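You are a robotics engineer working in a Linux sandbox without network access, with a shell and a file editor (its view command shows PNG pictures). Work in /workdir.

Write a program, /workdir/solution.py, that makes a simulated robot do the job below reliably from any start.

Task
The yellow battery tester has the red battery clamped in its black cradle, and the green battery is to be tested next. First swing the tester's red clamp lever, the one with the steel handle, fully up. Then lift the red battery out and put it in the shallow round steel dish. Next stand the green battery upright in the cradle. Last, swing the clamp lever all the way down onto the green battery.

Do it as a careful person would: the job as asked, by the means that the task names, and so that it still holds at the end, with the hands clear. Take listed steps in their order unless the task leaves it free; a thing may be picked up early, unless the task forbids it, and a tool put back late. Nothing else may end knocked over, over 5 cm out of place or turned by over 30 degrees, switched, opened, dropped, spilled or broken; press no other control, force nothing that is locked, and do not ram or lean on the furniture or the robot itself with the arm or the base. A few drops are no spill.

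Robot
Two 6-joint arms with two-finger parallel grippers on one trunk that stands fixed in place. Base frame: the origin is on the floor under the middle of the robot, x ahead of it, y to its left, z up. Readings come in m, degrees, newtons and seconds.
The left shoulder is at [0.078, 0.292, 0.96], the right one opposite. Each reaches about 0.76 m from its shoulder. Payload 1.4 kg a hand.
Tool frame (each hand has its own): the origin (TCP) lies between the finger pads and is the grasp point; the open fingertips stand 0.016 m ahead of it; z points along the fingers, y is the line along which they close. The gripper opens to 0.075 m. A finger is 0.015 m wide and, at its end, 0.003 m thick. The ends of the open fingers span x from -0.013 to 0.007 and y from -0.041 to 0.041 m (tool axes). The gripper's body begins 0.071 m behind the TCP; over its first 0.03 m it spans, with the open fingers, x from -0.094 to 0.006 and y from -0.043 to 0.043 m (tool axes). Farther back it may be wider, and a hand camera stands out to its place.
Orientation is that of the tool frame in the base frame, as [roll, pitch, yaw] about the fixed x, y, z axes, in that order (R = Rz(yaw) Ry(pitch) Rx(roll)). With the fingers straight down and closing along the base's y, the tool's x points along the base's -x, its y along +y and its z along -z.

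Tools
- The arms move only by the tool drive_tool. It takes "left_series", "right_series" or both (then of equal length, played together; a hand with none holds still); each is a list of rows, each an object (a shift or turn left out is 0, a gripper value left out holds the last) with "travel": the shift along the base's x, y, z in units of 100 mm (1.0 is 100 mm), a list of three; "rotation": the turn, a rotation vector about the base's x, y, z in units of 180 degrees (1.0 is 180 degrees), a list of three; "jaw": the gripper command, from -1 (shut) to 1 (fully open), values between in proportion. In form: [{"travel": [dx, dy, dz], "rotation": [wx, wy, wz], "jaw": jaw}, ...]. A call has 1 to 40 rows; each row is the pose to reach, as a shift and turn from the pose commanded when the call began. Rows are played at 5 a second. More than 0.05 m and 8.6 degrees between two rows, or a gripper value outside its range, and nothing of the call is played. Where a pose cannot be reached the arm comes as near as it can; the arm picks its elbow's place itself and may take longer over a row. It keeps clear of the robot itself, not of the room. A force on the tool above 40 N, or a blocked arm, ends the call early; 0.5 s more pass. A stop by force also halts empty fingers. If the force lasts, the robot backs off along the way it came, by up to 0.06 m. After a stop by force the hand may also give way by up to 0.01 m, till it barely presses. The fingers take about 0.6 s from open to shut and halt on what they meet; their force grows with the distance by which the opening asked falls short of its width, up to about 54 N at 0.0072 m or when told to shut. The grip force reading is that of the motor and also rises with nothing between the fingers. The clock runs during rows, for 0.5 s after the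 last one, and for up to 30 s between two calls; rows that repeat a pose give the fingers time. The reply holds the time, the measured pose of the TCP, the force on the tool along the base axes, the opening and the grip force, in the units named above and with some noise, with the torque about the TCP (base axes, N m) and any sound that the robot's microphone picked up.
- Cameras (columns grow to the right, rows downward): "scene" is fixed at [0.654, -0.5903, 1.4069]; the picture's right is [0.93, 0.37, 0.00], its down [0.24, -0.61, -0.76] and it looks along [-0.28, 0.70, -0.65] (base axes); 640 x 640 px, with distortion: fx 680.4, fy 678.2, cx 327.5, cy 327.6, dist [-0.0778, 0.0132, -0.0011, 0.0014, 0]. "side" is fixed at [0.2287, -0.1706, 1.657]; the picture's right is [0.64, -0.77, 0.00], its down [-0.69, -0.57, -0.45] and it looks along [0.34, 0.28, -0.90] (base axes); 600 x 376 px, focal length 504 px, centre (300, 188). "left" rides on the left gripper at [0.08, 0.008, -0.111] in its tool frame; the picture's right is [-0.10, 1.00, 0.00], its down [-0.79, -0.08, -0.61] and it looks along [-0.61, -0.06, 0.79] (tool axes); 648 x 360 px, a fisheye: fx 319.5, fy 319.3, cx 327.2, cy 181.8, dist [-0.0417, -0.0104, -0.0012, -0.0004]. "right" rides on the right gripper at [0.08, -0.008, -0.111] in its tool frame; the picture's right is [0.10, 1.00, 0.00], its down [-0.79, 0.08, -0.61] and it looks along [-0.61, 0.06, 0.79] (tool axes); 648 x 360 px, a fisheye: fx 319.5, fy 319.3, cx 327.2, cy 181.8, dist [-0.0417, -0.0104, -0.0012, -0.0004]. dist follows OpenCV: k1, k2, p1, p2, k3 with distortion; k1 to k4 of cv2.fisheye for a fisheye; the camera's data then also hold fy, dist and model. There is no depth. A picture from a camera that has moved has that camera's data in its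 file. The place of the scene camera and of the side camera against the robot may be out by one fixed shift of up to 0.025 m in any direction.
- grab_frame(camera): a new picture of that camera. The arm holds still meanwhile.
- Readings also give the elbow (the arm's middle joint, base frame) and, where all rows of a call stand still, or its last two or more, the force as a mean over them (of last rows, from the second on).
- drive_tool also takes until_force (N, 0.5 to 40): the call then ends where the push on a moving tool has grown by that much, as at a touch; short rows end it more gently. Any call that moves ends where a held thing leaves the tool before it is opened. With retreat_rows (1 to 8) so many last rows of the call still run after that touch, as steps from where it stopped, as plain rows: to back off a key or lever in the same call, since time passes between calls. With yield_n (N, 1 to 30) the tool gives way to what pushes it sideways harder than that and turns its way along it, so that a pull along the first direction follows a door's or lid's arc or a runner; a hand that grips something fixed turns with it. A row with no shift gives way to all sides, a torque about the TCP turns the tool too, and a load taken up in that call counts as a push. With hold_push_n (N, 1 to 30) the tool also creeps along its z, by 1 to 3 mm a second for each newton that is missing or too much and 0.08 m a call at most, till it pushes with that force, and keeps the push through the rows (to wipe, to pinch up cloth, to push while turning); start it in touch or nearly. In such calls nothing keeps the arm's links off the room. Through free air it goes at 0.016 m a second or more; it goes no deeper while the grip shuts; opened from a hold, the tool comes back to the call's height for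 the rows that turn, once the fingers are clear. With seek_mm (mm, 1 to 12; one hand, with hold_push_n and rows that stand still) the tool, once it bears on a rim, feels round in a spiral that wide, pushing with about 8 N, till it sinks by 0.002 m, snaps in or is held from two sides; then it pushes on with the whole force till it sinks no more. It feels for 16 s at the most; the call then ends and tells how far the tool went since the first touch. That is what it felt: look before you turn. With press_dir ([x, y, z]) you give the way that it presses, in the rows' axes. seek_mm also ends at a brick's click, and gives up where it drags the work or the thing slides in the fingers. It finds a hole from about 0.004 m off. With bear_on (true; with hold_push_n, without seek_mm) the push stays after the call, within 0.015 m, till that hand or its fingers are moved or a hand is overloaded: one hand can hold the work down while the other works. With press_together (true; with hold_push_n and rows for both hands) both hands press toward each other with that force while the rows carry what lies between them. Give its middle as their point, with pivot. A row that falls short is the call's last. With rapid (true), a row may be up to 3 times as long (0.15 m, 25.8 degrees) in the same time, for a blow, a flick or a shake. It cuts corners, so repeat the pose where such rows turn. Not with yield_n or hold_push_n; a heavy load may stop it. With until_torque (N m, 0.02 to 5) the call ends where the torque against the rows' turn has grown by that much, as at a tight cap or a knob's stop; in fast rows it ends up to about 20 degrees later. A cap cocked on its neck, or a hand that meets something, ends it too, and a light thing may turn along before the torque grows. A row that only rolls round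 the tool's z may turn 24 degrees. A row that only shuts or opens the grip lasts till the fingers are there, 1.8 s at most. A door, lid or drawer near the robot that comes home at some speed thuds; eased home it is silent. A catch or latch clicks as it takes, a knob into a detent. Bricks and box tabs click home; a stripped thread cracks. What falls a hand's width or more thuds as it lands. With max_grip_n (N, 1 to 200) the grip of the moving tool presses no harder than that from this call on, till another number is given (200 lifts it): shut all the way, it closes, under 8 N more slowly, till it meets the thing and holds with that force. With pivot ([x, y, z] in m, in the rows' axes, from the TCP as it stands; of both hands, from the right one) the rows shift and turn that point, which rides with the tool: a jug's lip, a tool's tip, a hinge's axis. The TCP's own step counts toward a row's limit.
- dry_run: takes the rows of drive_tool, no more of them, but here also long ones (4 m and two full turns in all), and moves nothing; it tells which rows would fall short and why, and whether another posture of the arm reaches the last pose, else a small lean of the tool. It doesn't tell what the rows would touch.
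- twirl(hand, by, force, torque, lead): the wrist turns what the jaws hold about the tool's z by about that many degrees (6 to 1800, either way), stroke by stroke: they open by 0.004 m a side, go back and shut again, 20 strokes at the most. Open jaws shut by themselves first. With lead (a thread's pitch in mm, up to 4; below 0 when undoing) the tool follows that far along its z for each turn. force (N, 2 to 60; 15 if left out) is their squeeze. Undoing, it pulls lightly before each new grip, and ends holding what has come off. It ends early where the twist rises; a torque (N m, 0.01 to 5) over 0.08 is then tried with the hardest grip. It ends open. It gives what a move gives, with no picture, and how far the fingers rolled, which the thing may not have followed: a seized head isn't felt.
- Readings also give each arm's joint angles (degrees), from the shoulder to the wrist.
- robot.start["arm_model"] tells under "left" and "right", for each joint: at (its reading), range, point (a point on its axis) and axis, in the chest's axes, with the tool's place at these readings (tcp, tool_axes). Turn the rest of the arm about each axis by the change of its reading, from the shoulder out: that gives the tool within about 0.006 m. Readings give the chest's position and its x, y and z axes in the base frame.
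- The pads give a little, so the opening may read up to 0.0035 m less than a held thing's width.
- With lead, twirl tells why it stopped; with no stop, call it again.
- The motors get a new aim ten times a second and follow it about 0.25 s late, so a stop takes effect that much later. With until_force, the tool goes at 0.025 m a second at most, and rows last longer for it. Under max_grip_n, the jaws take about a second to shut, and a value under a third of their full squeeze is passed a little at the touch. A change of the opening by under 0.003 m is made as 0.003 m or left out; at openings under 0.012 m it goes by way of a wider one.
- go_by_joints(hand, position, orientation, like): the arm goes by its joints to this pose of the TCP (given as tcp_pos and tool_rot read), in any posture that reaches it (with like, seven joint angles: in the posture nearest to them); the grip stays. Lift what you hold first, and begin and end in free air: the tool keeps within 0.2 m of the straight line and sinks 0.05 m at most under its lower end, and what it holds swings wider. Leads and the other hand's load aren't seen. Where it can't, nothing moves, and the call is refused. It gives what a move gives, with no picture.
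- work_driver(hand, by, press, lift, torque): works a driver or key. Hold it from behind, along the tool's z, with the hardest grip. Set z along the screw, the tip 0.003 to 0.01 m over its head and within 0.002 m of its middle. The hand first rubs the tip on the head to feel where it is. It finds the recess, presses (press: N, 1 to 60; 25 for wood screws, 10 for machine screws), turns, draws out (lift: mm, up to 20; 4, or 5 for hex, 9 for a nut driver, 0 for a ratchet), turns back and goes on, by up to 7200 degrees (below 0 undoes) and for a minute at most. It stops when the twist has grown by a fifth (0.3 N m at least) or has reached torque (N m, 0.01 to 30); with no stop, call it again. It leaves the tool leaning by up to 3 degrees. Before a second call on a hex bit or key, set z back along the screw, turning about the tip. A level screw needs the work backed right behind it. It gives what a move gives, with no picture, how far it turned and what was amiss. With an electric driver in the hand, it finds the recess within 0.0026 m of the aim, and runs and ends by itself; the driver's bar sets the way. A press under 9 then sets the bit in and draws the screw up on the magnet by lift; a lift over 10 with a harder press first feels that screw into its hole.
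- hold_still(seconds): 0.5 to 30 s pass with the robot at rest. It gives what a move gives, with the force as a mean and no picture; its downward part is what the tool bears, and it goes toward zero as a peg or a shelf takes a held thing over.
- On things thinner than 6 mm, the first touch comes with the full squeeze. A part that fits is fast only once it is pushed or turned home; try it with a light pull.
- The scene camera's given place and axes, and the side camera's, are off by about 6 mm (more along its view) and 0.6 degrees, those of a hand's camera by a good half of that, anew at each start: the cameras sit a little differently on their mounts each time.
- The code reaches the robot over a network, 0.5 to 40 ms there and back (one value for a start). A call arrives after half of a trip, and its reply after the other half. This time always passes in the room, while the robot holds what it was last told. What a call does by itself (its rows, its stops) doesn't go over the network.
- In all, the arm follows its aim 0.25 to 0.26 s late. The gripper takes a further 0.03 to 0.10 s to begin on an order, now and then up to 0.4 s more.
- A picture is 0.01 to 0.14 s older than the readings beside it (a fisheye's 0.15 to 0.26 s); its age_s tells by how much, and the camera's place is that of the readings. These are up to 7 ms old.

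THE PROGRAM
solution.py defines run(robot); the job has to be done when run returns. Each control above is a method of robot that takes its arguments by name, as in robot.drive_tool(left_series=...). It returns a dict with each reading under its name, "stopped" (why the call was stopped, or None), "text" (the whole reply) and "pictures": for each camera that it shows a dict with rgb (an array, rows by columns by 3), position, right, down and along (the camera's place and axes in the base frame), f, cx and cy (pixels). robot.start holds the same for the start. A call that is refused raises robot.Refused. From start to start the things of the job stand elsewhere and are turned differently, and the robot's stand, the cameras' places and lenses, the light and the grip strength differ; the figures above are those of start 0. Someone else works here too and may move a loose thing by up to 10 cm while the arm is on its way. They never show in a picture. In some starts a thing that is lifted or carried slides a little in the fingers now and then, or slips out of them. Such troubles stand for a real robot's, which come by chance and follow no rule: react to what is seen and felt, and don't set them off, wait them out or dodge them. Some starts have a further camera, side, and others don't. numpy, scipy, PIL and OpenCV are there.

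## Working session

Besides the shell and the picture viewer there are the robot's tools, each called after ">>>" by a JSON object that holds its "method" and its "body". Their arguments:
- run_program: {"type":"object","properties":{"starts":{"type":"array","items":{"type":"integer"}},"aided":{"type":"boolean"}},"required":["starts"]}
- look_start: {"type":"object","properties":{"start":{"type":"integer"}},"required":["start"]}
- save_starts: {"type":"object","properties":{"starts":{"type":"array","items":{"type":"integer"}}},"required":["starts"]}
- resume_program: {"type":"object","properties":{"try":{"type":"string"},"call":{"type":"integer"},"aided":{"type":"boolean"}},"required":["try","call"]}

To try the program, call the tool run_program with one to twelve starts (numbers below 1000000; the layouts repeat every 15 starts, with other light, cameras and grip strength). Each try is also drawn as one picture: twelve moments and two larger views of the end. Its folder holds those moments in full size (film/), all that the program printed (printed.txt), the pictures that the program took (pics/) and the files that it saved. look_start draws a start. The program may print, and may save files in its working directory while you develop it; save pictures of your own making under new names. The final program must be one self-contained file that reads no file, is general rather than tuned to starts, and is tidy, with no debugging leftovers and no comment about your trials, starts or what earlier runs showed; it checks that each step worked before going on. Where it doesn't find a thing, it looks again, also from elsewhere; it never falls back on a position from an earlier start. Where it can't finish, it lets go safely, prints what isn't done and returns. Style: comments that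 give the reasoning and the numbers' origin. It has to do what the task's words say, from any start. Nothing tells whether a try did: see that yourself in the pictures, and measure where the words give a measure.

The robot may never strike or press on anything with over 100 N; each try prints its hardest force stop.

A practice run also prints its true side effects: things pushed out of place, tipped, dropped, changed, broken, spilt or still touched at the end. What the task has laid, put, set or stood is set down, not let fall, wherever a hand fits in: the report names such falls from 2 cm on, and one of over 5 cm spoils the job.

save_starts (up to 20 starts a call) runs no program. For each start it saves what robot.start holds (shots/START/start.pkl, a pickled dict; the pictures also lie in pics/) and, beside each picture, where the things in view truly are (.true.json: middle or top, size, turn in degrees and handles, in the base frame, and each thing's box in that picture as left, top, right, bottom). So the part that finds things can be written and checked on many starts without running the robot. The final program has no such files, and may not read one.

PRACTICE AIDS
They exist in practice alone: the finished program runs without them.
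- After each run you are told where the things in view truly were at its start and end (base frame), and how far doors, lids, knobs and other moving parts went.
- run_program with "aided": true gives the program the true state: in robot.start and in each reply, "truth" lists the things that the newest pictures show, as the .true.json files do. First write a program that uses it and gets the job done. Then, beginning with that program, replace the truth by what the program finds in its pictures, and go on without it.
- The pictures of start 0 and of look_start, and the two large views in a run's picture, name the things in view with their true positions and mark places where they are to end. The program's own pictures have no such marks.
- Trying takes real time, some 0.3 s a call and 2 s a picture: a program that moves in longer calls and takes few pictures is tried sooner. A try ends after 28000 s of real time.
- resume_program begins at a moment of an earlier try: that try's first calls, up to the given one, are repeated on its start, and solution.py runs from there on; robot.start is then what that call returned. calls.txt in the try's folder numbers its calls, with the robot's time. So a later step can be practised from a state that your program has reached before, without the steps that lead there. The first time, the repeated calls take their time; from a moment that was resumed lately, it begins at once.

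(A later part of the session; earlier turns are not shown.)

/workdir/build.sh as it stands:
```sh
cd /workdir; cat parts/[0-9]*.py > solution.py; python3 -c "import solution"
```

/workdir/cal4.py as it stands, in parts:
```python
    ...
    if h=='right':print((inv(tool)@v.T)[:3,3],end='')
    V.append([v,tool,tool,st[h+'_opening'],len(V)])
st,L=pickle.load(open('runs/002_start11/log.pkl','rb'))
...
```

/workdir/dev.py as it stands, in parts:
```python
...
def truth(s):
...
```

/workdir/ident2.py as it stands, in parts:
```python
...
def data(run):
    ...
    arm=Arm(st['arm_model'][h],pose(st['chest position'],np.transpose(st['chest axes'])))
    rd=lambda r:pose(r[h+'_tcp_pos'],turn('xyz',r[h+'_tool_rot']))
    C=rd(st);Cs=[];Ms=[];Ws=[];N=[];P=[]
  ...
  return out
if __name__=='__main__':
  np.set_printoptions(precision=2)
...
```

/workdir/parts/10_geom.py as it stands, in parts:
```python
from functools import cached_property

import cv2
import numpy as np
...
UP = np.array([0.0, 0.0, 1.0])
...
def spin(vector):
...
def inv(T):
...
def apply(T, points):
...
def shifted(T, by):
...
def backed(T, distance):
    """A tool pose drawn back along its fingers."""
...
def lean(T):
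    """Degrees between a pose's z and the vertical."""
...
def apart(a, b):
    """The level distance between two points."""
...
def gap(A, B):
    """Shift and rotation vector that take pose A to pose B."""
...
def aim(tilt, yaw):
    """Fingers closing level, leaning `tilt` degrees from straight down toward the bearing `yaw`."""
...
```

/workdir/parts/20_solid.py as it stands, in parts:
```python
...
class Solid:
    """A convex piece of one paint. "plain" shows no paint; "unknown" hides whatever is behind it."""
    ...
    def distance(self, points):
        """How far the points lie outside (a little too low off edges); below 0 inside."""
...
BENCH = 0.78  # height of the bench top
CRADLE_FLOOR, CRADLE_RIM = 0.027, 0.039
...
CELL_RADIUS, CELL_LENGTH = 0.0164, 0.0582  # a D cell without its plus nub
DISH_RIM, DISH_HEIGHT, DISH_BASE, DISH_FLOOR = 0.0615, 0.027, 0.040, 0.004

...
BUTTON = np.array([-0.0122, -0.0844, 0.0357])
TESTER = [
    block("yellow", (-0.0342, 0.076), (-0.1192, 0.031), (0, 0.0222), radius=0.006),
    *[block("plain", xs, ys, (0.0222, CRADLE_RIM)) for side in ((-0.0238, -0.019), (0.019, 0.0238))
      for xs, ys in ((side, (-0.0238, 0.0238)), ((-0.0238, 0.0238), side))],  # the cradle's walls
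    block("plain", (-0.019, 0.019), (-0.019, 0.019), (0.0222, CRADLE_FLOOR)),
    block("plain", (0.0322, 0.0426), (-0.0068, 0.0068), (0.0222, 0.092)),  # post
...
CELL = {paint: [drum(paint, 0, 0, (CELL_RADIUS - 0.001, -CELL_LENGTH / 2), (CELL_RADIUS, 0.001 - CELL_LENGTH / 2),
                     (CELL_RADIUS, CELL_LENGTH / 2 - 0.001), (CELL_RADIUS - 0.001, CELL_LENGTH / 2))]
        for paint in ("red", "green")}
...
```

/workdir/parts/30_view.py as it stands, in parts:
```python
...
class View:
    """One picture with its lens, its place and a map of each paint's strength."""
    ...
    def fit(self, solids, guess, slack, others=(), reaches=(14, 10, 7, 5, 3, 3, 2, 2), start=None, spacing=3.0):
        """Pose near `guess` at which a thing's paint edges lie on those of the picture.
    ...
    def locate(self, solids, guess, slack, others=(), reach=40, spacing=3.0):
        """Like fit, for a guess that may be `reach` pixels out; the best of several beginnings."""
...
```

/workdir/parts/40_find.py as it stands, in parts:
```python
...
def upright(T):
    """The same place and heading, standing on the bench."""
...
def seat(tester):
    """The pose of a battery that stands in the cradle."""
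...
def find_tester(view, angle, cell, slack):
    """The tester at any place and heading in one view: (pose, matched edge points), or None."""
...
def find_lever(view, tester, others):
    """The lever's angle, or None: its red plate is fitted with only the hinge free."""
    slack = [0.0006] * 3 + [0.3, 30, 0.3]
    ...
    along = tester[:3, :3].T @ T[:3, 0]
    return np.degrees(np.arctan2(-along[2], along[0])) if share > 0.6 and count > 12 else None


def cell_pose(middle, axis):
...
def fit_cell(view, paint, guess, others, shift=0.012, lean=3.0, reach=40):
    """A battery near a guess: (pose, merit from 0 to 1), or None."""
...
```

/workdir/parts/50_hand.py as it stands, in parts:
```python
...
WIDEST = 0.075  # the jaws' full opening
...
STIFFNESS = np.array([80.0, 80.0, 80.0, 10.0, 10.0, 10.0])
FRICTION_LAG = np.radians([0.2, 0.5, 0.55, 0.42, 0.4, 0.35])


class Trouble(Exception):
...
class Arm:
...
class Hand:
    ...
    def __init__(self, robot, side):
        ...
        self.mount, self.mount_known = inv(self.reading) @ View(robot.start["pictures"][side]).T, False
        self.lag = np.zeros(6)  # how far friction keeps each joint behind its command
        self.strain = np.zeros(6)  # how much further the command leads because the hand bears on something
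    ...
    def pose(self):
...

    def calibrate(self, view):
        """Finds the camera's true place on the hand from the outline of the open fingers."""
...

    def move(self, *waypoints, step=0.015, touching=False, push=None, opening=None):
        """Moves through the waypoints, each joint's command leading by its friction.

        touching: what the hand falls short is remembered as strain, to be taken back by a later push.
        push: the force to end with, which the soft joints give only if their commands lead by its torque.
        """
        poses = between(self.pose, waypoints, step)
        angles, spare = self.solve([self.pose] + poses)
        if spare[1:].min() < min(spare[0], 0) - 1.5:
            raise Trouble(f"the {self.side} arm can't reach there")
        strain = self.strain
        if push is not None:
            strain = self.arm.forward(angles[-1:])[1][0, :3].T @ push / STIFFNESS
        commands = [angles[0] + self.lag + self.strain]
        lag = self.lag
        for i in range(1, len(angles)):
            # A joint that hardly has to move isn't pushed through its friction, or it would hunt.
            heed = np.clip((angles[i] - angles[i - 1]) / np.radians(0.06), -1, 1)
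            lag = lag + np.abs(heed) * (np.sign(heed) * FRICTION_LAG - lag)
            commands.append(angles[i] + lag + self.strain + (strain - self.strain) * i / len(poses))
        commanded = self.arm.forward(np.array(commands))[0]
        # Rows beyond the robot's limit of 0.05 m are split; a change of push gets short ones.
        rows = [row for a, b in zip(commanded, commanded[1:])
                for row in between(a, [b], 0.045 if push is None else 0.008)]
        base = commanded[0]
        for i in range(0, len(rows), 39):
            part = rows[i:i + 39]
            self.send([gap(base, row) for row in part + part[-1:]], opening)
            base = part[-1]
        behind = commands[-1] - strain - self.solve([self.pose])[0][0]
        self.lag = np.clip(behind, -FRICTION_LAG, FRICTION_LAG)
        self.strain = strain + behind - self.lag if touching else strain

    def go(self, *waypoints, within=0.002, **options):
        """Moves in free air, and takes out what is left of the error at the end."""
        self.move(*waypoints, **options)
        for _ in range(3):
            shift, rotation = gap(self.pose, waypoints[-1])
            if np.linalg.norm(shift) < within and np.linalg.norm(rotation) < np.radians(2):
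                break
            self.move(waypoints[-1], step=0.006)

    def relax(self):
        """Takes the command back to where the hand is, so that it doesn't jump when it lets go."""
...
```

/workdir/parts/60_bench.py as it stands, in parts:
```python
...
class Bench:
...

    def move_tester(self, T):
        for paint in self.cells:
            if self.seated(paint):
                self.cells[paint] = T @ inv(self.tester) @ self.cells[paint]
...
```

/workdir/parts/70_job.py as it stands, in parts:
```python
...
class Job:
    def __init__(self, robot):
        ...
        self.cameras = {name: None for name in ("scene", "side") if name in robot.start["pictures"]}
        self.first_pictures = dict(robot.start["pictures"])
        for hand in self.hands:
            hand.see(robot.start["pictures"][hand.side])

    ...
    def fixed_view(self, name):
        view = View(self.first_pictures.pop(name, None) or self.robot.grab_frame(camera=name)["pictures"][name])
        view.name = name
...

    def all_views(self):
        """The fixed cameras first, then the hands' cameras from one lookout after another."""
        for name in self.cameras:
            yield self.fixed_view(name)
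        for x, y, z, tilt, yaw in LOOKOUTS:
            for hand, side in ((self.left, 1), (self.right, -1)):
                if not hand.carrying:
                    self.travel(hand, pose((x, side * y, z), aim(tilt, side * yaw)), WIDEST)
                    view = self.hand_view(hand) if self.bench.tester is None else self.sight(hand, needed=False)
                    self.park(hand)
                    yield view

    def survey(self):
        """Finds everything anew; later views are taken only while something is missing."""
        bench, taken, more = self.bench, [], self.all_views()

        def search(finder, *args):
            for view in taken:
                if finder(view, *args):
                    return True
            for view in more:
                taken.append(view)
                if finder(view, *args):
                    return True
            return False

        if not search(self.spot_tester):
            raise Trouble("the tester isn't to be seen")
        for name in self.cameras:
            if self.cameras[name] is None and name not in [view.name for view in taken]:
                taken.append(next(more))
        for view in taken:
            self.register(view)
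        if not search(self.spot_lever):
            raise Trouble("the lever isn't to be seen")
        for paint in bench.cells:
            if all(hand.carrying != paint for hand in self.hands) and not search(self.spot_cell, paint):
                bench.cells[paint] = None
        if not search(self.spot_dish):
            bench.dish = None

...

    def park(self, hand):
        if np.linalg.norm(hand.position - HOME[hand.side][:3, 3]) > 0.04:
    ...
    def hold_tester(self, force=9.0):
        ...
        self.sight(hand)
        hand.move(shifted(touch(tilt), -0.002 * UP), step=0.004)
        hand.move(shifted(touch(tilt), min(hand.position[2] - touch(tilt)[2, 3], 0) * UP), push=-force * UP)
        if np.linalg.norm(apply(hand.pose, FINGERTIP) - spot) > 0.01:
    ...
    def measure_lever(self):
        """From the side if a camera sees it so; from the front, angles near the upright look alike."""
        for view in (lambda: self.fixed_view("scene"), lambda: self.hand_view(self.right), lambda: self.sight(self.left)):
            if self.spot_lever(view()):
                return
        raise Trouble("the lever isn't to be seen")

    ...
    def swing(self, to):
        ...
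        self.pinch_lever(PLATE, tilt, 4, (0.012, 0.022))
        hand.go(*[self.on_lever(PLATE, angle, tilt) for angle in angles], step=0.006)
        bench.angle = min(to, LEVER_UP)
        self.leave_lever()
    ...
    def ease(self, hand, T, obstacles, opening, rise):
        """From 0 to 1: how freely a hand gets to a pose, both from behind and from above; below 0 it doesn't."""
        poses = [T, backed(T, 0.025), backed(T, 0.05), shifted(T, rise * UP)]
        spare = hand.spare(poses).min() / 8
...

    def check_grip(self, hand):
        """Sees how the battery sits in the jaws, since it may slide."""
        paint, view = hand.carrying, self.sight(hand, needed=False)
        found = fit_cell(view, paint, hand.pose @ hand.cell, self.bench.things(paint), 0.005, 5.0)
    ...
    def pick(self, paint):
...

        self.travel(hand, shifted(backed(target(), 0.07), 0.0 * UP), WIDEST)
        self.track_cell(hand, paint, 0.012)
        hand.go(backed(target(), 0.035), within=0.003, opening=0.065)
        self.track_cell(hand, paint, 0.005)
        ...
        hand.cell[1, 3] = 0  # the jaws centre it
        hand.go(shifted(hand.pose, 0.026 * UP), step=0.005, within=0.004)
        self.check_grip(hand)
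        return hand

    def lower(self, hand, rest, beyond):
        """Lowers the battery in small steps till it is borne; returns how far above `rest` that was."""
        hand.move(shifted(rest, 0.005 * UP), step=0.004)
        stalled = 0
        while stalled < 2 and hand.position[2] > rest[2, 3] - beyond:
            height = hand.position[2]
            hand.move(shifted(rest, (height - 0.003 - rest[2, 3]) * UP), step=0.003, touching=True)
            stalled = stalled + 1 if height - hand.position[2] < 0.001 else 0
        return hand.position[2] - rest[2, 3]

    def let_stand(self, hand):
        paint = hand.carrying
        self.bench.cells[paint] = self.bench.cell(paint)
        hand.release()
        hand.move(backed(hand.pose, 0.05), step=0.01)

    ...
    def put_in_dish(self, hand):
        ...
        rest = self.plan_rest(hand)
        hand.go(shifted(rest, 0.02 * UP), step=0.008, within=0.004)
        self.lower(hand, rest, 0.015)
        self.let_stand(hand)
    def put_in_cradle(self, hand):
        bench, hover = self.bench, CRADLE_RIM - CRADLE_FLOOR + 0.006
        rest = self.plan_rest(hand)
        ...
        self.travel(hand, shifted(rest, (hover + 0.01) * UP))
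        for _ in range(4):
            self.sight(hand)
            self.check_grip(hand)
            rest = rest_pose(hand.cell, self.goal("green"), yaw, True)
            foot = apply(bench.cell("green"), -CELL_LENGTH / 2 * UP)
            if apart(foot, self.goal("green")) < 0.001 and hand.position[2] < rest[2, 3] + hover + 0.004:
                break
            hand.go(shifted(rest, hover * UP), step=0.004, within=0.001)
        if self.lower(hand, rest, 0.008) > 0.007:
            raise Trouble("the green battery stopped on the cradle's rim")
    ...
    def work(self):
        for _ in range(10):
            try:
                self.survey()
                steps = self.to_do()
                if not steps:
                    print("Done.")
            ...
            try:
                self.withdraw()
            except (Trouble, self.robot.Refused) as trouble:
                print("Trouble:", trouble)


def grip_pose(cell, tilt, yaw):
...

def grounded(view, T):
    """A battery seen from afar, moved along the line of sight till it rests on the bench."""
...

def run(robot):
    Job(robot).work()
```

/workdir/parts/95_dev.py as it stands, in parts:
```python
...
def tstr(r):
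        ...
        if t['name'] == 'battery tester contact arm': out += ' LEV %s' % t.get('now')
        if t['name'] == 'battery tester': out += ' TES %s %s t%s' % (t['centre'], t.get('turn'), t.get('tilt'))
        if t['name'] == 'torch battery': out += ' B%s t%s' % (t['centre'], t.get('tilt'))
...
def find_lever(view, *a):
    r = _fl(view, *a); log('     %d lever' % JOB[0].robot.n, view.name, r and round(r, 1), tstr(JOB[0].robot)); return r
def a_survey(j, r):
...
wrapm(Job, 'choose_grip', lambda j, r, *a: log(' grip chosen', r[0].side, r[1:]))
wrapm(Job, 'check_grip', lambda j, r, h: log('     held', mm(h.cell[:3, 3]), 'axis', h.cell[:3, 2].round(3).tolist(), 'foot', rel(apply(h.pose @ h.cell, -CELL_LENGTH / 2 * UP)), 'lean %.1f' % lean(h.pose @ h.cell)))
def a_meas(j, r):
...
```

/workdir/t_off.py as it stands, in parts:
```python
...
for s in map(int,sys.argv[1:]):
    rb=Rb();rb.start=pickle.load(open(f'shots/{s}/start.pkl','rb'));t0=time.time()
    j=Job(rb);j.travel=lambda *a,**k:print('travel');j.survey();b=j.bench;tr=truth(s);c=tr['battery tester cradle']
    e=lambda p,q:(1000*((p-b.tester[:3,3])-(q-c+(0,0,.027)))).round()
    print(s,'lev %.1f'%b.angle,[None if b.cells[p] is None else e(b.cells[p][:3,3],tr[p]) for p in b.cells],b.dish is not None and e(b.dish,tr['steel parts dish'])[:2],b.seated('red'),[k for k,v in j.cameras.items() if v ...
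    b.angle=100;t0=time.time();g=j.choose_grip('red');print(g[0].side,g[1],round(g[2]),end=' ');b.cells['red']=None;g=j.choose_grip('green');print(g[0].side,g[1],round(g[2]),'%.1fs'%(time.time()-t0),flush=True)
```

```bash
cd /workdir; rm parts/96_exp.py; python3 - <<'E'
p='/workdir/parts/50_hand.py';s=open(p).read()
a=s.index("    def move(self");b=s.index("    def relax(self")
s=s[:a]+'''    def move(self, *waypoints, step=0.015, touching=False, push=None, opening=None):
        """Moves through the waypoints, each joint's command leading by its friction.

        touching: what the hand falls short is remembered as strain, to be taken back by a later push.
        push: the force to end with, which the soft joints give only if their commands lead by its torque.
        """
        poses = between(self.pose, waypoints, step)
        angles, spare = self.solve([self.pose] + poses)
        if spare[1:].min() < min(spare[0], 0) - 1.5:
            raise Trouble(f"the {self.side} arm can't reach there")
        strain = self.strain
        if push is not None:
            strain = self.arm.forward(angles[-1:])[1][0, :3].T @ push / STIFFNESS
            strain *= min(1, MOST_STRAIN / (np.abs(strain).max() + 1e-9))
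        commands, lag = [angles[0] + self.lag + self.strain], self.lag
        for i in range(1, len(angles)):
            # A joint that hardly has to move isn't pushed through its friction, or it would hunt.
            heed = np.clip((angles[i] - angles[i - 1]) / np.radians(0.06), -1, 1)
            lag = lag + np.abs(heed) * (np.where(heed > 0, self.friction[1], self.friction[0]) - lag)
            commands.append(angles[i] + lag + self.strain + (strain - self.strain) * i / len(poses))
        commanded = self.arm.forward(np.array(commands))[0]
        # Rows beyond the robot's limit of 0.05 m are split; a change of push gets short ones.
        rows = [row for a, b in zip(commanded, commanded[1:])
                for row in between(a, [b], 0.045 if push is None else 0.008)]
        base = commanded[0]
        for i in range(0, len(rows), 39):
            part = rows[i:i + 39]
            self.send([gap(base, row) for row in part + part[-1:]], opening)
            base = part[-1]
        behind = commands[-1] - strain - self.solve([self.pose])[0][0]
        self.lag = np.clip(behind, *self.friction) if touching else behind
        self.strain = strain + behind - self.lag
        if not touching and push is None:  # friction differs by start and by load, so it is learnt on the way
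            limits = np.array([[-3.0, -0.1], [0.1, 3.0]])[..., None] * FRICTION_LAG
            for known, (low, high) in zip(self.friction, limits):
                known += 0.6 * (np.abs(lag - known) < 0.1 * FRICTION_LAG) * (np.clip(behind, low, high) - known)

    def go(self, *waypoints, within=0.002, **options):
        """Moves in free air, and takes out what is left of the error at the end."""
        self.move(*waypoints, **options)
        for _ in range(4):
            shift, rotation = gap(self.pose, waypoints[-1])
            if np.linalg.norm(shift) < within and np.linalg.norm(rotation) < np.radians(2):
                break
            self.move(waypoints[-1], step=0.006)

    def relax(self):
        """Takes the command back to where the hand is, so that it doesn't jump when it lets go."""
        if self.strain.any():
            self.move(self.pose, push=np.zeros(3))
'''
s=s.replace('''        self.lag = np.zeros(6)  # how far''','''        self.friction = np.array([-FRICTION_LAG, FRICTION_LAG])  # each joint's lag going down and going up
        self.lag = np.zeros(6)  # how far''')
s=s.replace('''0.42, 0.4, 0.35])
''','''0.42, 0.4, 0.35])
MOST_STRAIN = np.radians(7.5)  # at about 10 degrees behind its command a joint counts as blocked
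''').replace("[0.2, 0.5, 0.55, 0.42","[0.22, 0.65, 0.55, 0.42")
s=s.replace('''    def calibrate(self, view):''','''    def sweep(self, start, end):
        """Poses from one to the other with the joints turning evenly, which keeps them within their limits."""
        first, last = self.solve([start, end])[0]
        n = int(np.abs(last - first).max() / np.radians(8)) + 2
        poses = self.arm.forward(np.linspace(first, last, n + 1)[1:-1])[0]
        return [shifted(T @ pose(rotation=self.twist), self.offset) for T in poses] + [end]

    def calibrate(self, view):''')
open(p,'w').write(s)

p='/workdir/parts/70_job.py';s=open(p).read()
a=s.index("    def all_views(self");b=s.index("    def park(self")
s=s[:a]+'''    def all_views(self):
        """The fixed cameras first, then the hands' cameras from one lookout after another."""
        for name in self.cameras:
            yield self.fixed_view(name)
        for x, y, z, tilt, yaw in LOOKOUTS:
            for hand, side in ((self.left, 1), (self.right, -1)):
                if not hand.carrying and not (hand.other.carrying and hand.other.position[1] * side > -0.1):
                    self.travel(hand, pose((x, side * y, z), aim(tilt, side * yaw)), WIDEST)
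                    view = self.hand_view(hand) if self.bench.tester is None else self.sight(hand, needed=False)
                    self.park(hand)
                    yield view

    def survey(self):
        """Finds everything anew; later views are taken only while something is missing or doubtful."""
        bench, taken, more = self.bench, [], self.all_views()

        def search(finder, *args, sure=0.0):
            best = None
            for i in range(len(self.cameras) + 2 * len(LOOKOUTS)):
                taken.extend(islice(more, i + 1 - len(taken)) if i >= len(taken) else [])
                found = finder(taken[i], *args) if i < len(taken) else None
                best = max(filter(None, (best, found)), key=lambda find: find[1], default=None)
                if best and best[1] > sure - 0.04 * i:
                    break
            return best and best[0]

        tester = search(self.spot_tester)
        if tester is None:
            raise Trouble("the tester isn't to be seen")
        bench.move_tester(tester)
        if any(T is None for T in self.cameras.values()):
            taken.extend(islice(more, max(0, len(self.cameras) - len(taken))))
            for view in taken:
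                self.register(view)
        angle = search(self.spot_lever)
        if angle is None:
            raise Trouble("the lever isn't to be seen")
        bench.angle = angle
        for paint in bench.cells:
            if all(hand.carrying != paint for hand in self.hands):
                bench.cells[paint] = search(self.spot_cell, paint, sure=0.7)
        bench.dish = search(self.spot_dish, sure=0.58)

    def spot_tester(self, view):
        bench = self.bench
        if view.fisheye:
            slack = [0.03, 0.03, 0.012, 3, 3, 20]
        elif self.cameras[view.name] is None:
            slack = [0.03, 0.03, 0.02, 0.7, 0.7, 20]
        else:
            slack = [0.03, 0.03, 0.001, 0.2, 0.2, 20]
        found = None
        if bench.tester is not None:
            T, share, count = view.locate(TESTER, bench.tester, slack, bench.things("tester"), 20)
            found = (T, count) if share > 0.8 and count > 50 else None
        seated = "red" if bench.tester is None else next(filter(bench.seated, bench.cells), None)
        found = found or find_tester(view, bench.angle, seated, slack)
        if found and self.cameras.get(view.name) is None:
            view.T = upright(found[0]) @ inv(found[0]) @ view.T
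        return found and (upright(found[0]), found[1])

    def register(self, view):
        """A fixed camera's stated place is out by up to 3 cm: the tester, once found, gives the true one."""
        bench = self.bench
        if view.name in self.cameras and self.cameras[view.name] is None:
            T, share, count = view.locate(TESTER, bench.tester, [0.03] * 3 + [0.7] * 3, bench.things("tester"))
            if share > 0.7 and count > 40:
                view.T = self.cameras[view.name] = bench.tester @ inv(T) @ view.T

    def spot_lever(self, view):
        return find_lever(view, self.bench.tester, self.bench.things("lever"))

    def spot_cell(self, view, paint):
        """Looks for a battery in the cradle, and else anywhere; where it was before counts for more."""
        bench, others = self.bench, self.bench.things(paint)
        found = fit_cell(view, paint, seat(bench.tester), others, 0.002, 1.0, 4)
        if found and apart(found[0][:3, 3], bench.tester[:3, 3]) < 0.007:
            return found[0], found[1] + 0.2
        candidates = [(T, merit + 0.06 * (lean(T) < 20)) for T, merit in find_cells(view, paint, others)]
        found = bench.cells[paint] is not None and fit_cell(view, paint, bench.cells[paint], others, 0.004, 2.0, 6)
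        if found:
            candidates.append((found[0], found[1] + 0.15))
        found = max(candidates, key=lambda fit: fit[1], default=None)
        return found and (bench.grounded(view, found[0]), found[1])

    def spot_dish(self, view):
        """Other edges on the bench score up to 0.48 as a ring; less will do where the dish was before."""
        place, score = find_dish(view, self.bench.things())
        if place is not None and self.bench.dish is not None and apart(place, self.bench.dish) < 0.01:
            score += 0.15
        return (place, score) if score > 0.5 else None

    # ------------------------------------------------------------ getting about

    def ways(self, hand, target):
        """Lists of waypoints to a pose, from the low and short ones to the high ones."""
        start = hand.pose

        def raised(T, height, slant=0.0):
            rise = max(BENCH + height - T[2, 3], 0)
            return shifted(T, rise * (UP - slant * T[:3, 2] * (1, 1, 0)))

        if hand.carrying:
            half = spin(gap(start, target)[1] / 2) @ start[:3, :3]
            front = apply(self.bench.tester, [(-0.07, -0.04, 0), (-0.1, -0.08, 0), (-0.07, 0.04, 0)])
            for height in (max(start[2, 3], target[2, 3]) - BENCH, 0.13, 0.2):
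                up, over = raised(start, height), raised(target, height)
                yield [up, over, target]
                for via in front:
                    yield [up, pose((*via[:2], up[2, 3]), half), over, target]
            return
        if apart(start[:3, 3], target[:3, 3]) < 0.13:
            yield [target]
        # Over longer ways an empty hand stays above the tallest tools about, which aren't modelled.
        for height in (0.16, 0.22):
            for slant in (0.5, 0.0, 1.2):
                up, over = raised(start, height, slant), raised(target, height, slant)
                yield [up, over, target]
                yield [up, *hand.sweep(up, over), target]

    def travel(self, hand, target, opening=None):
        """Takes a hand to a pose by the first way that it reaches and that clears the known things."""
        bench, start = self.bench, hand.pose
        solids = hand_solids(max(hand.opening, opening or 0))
        if hand.carrying:
            solids = solids + [Solid("plain", apply(hand.cell, CELL[hand.carrying][0].corners[::3]))]
        obstacles = bench.obstacles()
        room = min(0.012, clearance(solids, [start, target], obstacles) - 0.002)
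        options = [(way, between(start, way, 0.012)) for way in self.ways(hand, target)]
        if hand.carrying:  # should it slip, it mustn't land on the test button
            button = apply(bench.tester, BUTTON)
            options.sort(key=lambda option: min(apart(T[:3, 3], button) for T in option[1]) < 0.04)
        for way, poses in options:
            spare = hand.spare([start] + poses)
            if spare[1:].min() > min(spare[0], 1) - 1 and clearance(solids, poses, obstacles) > room:
                return hand.go(*way, within=0.008, step=0.015 if hand.carrying else 0.03, opening=opening)
        raise Trouble(f"the {hand.side} hand finds no clear way")

'''+s[b:]
s=s.replace('''View(self.first_pictures.pop(name, None) or self.robot.grab_frame(camera=name)["pictures"][name])''','''View(self.robot.grab_frame(camera=name)["pictures"][name])''').replace('''        self.first_pictures = dict(robot.start["pictures"])
''','')
s=s.replace('''            if self.spot_lever(view()):
                return
''','''            found = self.spot_lever(view())
            if found:
                self.bench.angle = found[0]
                return
''')
s=s.replace('''        hand.go(*[self.on_lever(PLATE, angle, tilt) for angle in angles], step=0.006)
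''','''        for leg in np.array_split(angles, len(angles) // 3 + 1):  # slowly, or the hinge drags the tester along
            hand.move(*[self.on_lever(PLATE, angle, tilt) for angle in leg], step=0.002, touching=True)
''')
s=s.replace('''        hand.move(shifted(touch(tilt), -0.002 * UP), step=0.004)
''','''        hand.move(shifted(touch(tilt), -0.002 * UP), step=0.004, touching=True)
''')
s=s.replace('''        hand.go(shifted(hand.pose, 0.026 * UP), step=0.005, within=0.004)
''','''        lifted = shifted(hand.pose, 0.026 * UP)
        hand.move(hand.pose, push=CELL_WEIGHT * UP)
        hand.go(lifted, step=0.005, within=0.004)
''')
a=s.index("    def lower(self");b=s.index("    def let_stand")
s=s[:a]+'''    def lower(self, hand, rest, beyond):
        """Lowers the battery in small steps till it is borne; returns how far above `rest` that was.

        The force reading is too coarse for this, but the soft arm simply stays behind its command:
        10 mm of that is about the battery's weight.
        """
        short = 0.0
        while short < 0.01 and hand.position[2] > rest[2, 3] - beyond:
            height = hand.position[2] - 0.004
            hand.move(shifted(rest, (height - rest[2, 3]) * UP), step=0.004, touching=True)
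            missed = hand.position[2] - height
            short = short + missed if missed > 0.0025 else 0.0
        return hand.position[2] - rest[2, 3]

'''+s[b:]
s=s.replace('''        for _ in range(10):
            try:
                self.survey()
''','''        for _ in range(10):
            try:
                self.withdraw()
                self.survey()
''').replace('''            try:
                self.withdraw()
            except (Trouble, self.robot.Refused) as trouble:
                print("Trouble:", trouble)
''','')
s=s.replace("shifted(backed(target(), 0.07), 0.0 * UP)","backed(target(), 0.06)").replace("poses = [T, backed(T, 0.025), backed(T, 0.05), shifted(T, rise * UP)]","poses = [T, backed(T, 0.03), backed(T, 0.06), shifted(T, rise * UP)]")
s=s.replace("hand.go(backed(target(), 0.035), within=0.003, opening=0.065)","hand.go(backed(target(), 0.03), within=0.003, opening=0.065)")
s=s.replace("        hand.go(shifted(rest, 0.02 * UP), step=0.008, within=0.004)\n","        hand.go(shifted(rest, 0.015 * UP), step=0.008, within=0.005)\n")
s=s.replace('''        self.fixed_view("scene")
''','''        find_dish(self.fixed_view("scene"), bench.things()); find_dish(self.hand_view(hand), bench.things())
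''')
a=s.index("def grounded(view");b=s.index("def run(robot")
s=s[:a]+s[b:]
a=s.index("        for _ in range(4):\n            self.sight(hand)\n            self.check_grip");b=s.index("        if self.lower(hand, rest, 0.008)")
s=s[:a]+'''        for _ in range(4):
            self.check_grip(hand, True)
            rest = rest_pose(hand.cell, self.goal("green"), yaw, True)
            foot = apply(bench.cell("green"), -CELL_LENGTH / 2 * UP)
            if apart(foot, self.goal("green")) < 0.002 and hand.position[2] < rest[2, 3] + hover + 0.004:
                break
            hand.go(shifted(rest, hover * UP), step=0.004, within=0.002)
'''+s[b:]
s=s.replace("def check_grip(self, hand):","def check_grip(self, hand, at_tester=False):").replace("paint, view = hand.carrying, self.sight(hand, needed=False)","paint, view = hand.carrying, self.sight(hand, at_tester)").replace("CRADLE_RIM - CRADLE_FLOOR + 0.006","CRADLE_RIM - CRADLE_FLOOR + 0.008")
open(p,'w').write(s)

p='/workdir/parts/60_bench.py';s=open(p).read()
s=s.replace('''    def move_tester(self, T):
        for paint in self.cells:
''','''    def grounded(self, view, T):
        """A battery seen from afar, moved along the line of sight till it rests on the bench or in the dish."""
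        floor = DISH_FLOOR if self.dish is not None and apart(T[:3, 3], self.dish) < DISH_BASE else 0
        sight = T[:3, 3] - view.T[:3, 3]
        height = BENCH + floor + (CELL_LENGTH / 2 if abs(T[2, 2]) > 0.7 else CELL_RADIUS)
        return shifted(T, sight * np.clip((height - T[2, 3]) / min(sight[2], -1e-6), -0.05, 0.05))

    def move_tester(self, T):
        if self.tester is None:  # till it is looked for, the red battery is taken to be where the task says
            self.tester, self.cells["red"] = T, seat(T)
        for paint in self.cells:
''')
open(p,'w').write(s)
p='/workdir/parts/40_find.py';s=open(p).read()
s=s.replace('''    """The lever's angle, or None: its red''','''    """The lever's angle and its merit, or None: its red''').replace("return np.degrees(np.arctan2(-along[2], along[0])) if share > 0.6 and count > 12 else None","return (np.degrees(np.arctan2(-along[2], along[0])), share) if share > 0.6 and count > 12 else None")
open(p,'w').write(s)
p='/workdir/parts/20_solid.py';s=open(p).read()
s=s.replace("DISH_RIM, DISH_HEIGHT,","CELL_WEIGHT = 1.3  # N\nDISH_RIM, DISH_HEIGHT,",1)
open(p,'w').write(s)
p='/workdir/parts/10_geom.py';s=open(p).read()
s=s.replace("from functools import cached_property\n","from functools import cached_property\nfrom itertools import islice\n")
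open(p,'w').write(s)
p='/workdir/parts/95_dev.py';s=open(p).read()
s=s.replace("r and round(r, 1)","r and np.round(r, 2).tolist()").replace("lambda j, r, h: log('     held'","lambda j, r, h, *a: log('     held'").replace("t.get('turn')","t.get('yaw')")
open(p,'w').write(s)
E
sh build.sh
cat > t_plan.py <<'E'
# planning test with an ideal arm and ideal sight
from dev import *
import time,copy
class Rb:
    Refused=KeyError
def fake(s,move=None,seed=0,lying=None):
    rb=Rb();rb.start=pickle.load(open(f'shots/{s}/start.pkl','rb'));tr=truth(s);rng=np.random.default_rng(seed)
    Hand.see=lambda *a:None
    j=Job(rb);b=j.bench;c=tr['battery tester cradle'];j.trace=[]
    b.tester=pose((c[0],c[1],BENCH));b.angle=1.2;b.cells={'red':seat(b.tester),'green':cell_pose(np.r_[tr['green'][:2],BENCH+CELL_LENGTH/2],UP)};b.dish=np.r_[tr['steel parts dish'][:2],BENCH]
    if move:
        for _ in range(200):
            a=rng.uniform(0,6.28);d=rng.uniform(.04,.1)*np.array([np.cos(a),np.sin(a),0])
            g=b.cells['green'][:3,3]+d*(move=='green');di=b.dish+d*(move=='dish');T=shifted(b.tester,d*(move=='tester'))
            dist=lambda p:TESTER[0].distance(apply(inv(T),[[p[0],p[1],BENCH+.01]]))[0]
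            if dist(g)>.03 and dist(di)>.07 and apart(g,di)>.09 and di[0]>.27 and g[0]>.25: break
        b.move_tester(T);b.cells['green'][:3,3]=g;b.dish=di
    for h in j.hands:
        h.reply=dict(rb.start);h.located=True
        def mv(*w,h=h,step=.015,touching=False,push=None,opening=None):
            ps=between(h.pose,w,step);sp=h.spare([h.pose]+ps)
            if sp[1:].min()<min(sp[0],0)-1.5: raise Trouble('cannot reach')
            j.trace.append((h.side,sp.min()))
            T=w[-1].copy()
            if h.carrying and touching: T[2,3]=max(T[2,3],h.floor)
            h.reply[h.side+'_tcp_pos']=T[:3,3];h.reply[h.side+'_tool_rot']=Rotation.from_matrix(T[:3,:3]).as_euler('xyz',degrees=True)
            if opening is not None:h.reply[h.side+'_opening']=opening
        def snd(steps,opening=None,h=h,**k):
            if opening is not None:h.reply[h.side+'_opening']=opening if opening>0 else j.width
        h.move=mv;h.send=snd
    j.survey=lambda:None;j.sight=lambda *a,**k:None;j.measure_lever=lambda:None;j.check_grip=lambda *a:None
    def tc(*a): j.width=.032;return True
    j.track_cell=tc;j.track_dish=lambda *a:True
    pl=j.pinch_lever
    def p2(p,*a): j.width=.007 if p is HANDLE else .0177;pl(p,*a)
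    j.pinch_lever=p2
    lo=j.lower
    def l2(h,rest,*a): h.floor=rest[2,3];return lo(h,rest,*a)
    j.lower=l2
    j.fixed_view=j.hand_view=lambda *a:None
    cg=j.choose_grip
    def c2(*a):
        r=cg(*a);j.said.append('%s%d/%d'%(r[0].side[0],r[1],r[2]));return r
    j.choose_grip=c2;j.said=[]
    return j
find_dish=lambda *a:None
import dev;dev.find_dish=find_dish
if __name__=='__main__':
  move=sys.argv[1] if sys.argv[1]!='-' else None
  for s in range(15):
   for seed in range(int(sys.argv[2])):
    j=fake(s,move,seed+100*s);t0=time.time();b=j.bench;out=[]
    dev.print=lambda *a:out.append(' '.join(map(str,a)))
    where=' T %s G %s D %s'%(b.tester[:2,3].round(2),(b.cells['green']-b.tester)[:2,3].round(2),b.dish[:2].round(2))
    j.work()
    bad=[o for o in out if not o.startswith(('Step','Done'))]
    if bad or not move: print(s,seed,where,j.said[:3],'minspare %.0f'%min(t[1] for t in j.trace),out[out.index(bad[0])-1] if bad else '',bad[:1],len(bad),out[-1],'%.0fs'%(time.time()-t0),flush=True)
E
python3 t_plan.py - 1
```

```text
0 0  T [0.6  0.07] G [0.   0.09] D [ 0.51 -0.18] ['l45/-7', 'l45/-13'] minspare 1  [] 0 Done. 3s
1 0  T [0.5  0.14] G [-0.14  0.15] D [ 0.37 -0.18] ['l45/10', 'l45/43'] minspare 1  [] 0 Done. 2s
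2 0  T [ 0.55 -0.04] G [0.   0.12] D [ 0.46 -0.26] ['l54/-4', 'l45/-24'] minspare 1  [] 0 Done. 3s
3 0  T [0.55 0.01] G [0.   0.12] D [ 0.46 -0.21] ['r45/-12', 'r45/41'] minspare 1  [] 0 Done. 2s
4 0  T [0.5  0.15] G [-0.03  0.15] D [ 0.31 -0.01] ['l45/11', 'l45/0'] minspare 1  [] 0 Done. 2s
5 0  T [0.55 0.1 ] G [-0.08  0.09] D [ 0.38 -0.17] ['l45/-6', 'r45/49'] minspare -0  [] 0 Done. 2s
6 0  T [0.45 0.12] G [-0.07 -0.01] D [ 0.29 -0.15] ['l45/-10', 'l45/-16'] minspare 1  [] 0 Done. 2s
7 0  T [0.5  0.04] G [-0.04  0.2 ] D [ 0.37 -0.07] ['r45/7', 'l50/-9'] minspare 2  [] 0 Done. 2s
8 0  T [0.5  0.09] G [-0.07  0.07] D [ 0.35 -0.19] ['l45/-10', 'l45/-20'] minspare 1  [] 0 Done. 2s
9 0  T [0.55 0.16] G [0.   0.12] D [ 0.46 -0.06] ['l50/0', 'l50/-2'] minspare 2  [] 0 Done. 2s
10 0  T [0.5  0.18] G [-0.03  0.15] D [ 0.29 -0.09] ['l50/0', 'l50/3'] minspare 2  [] 0 Done. 2s
11 0  T [0.5  0.06] G [0.   0.12] D [ 0.41 -0.16] ['r45/9', 'r45/47'] minspare 1  [] 0 Done. 2s
12 0  T [0.5 0.1] G [-0.03  0.15] D [ 0.41 -0.26] ['l45/-9', 'l45/-7'] minspare 1  [] 0 Done. 2s
13 0  T [0.6  0.11] G [0.   0.12] D [ 0.51 -0.11] ['l45/10', 'l45/-7'] minspare 1  [] 0 Done. 2s
14 0  T [0.6  0.06] G [0.   0.12] D [ 0.51 -0.16] ['l45/-8', 'l45/-12'] minspare 1  [] 0 Done. 2s
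```

```bash
cd /workdir; python3 - <<'E'
p='/workdir/parts/70_job.py';s=open(p).read()
s=s.replace('''            for hand in self.hands:
                held = inv(''','''            for hand in sorted(self.hands, key=lambda hand: apart(hand.arm.points[0], T[:3, 3])):
                held = inv(''')
open(p,'w').write(s)
E
sh build.sh
```

```text
(no output)
```

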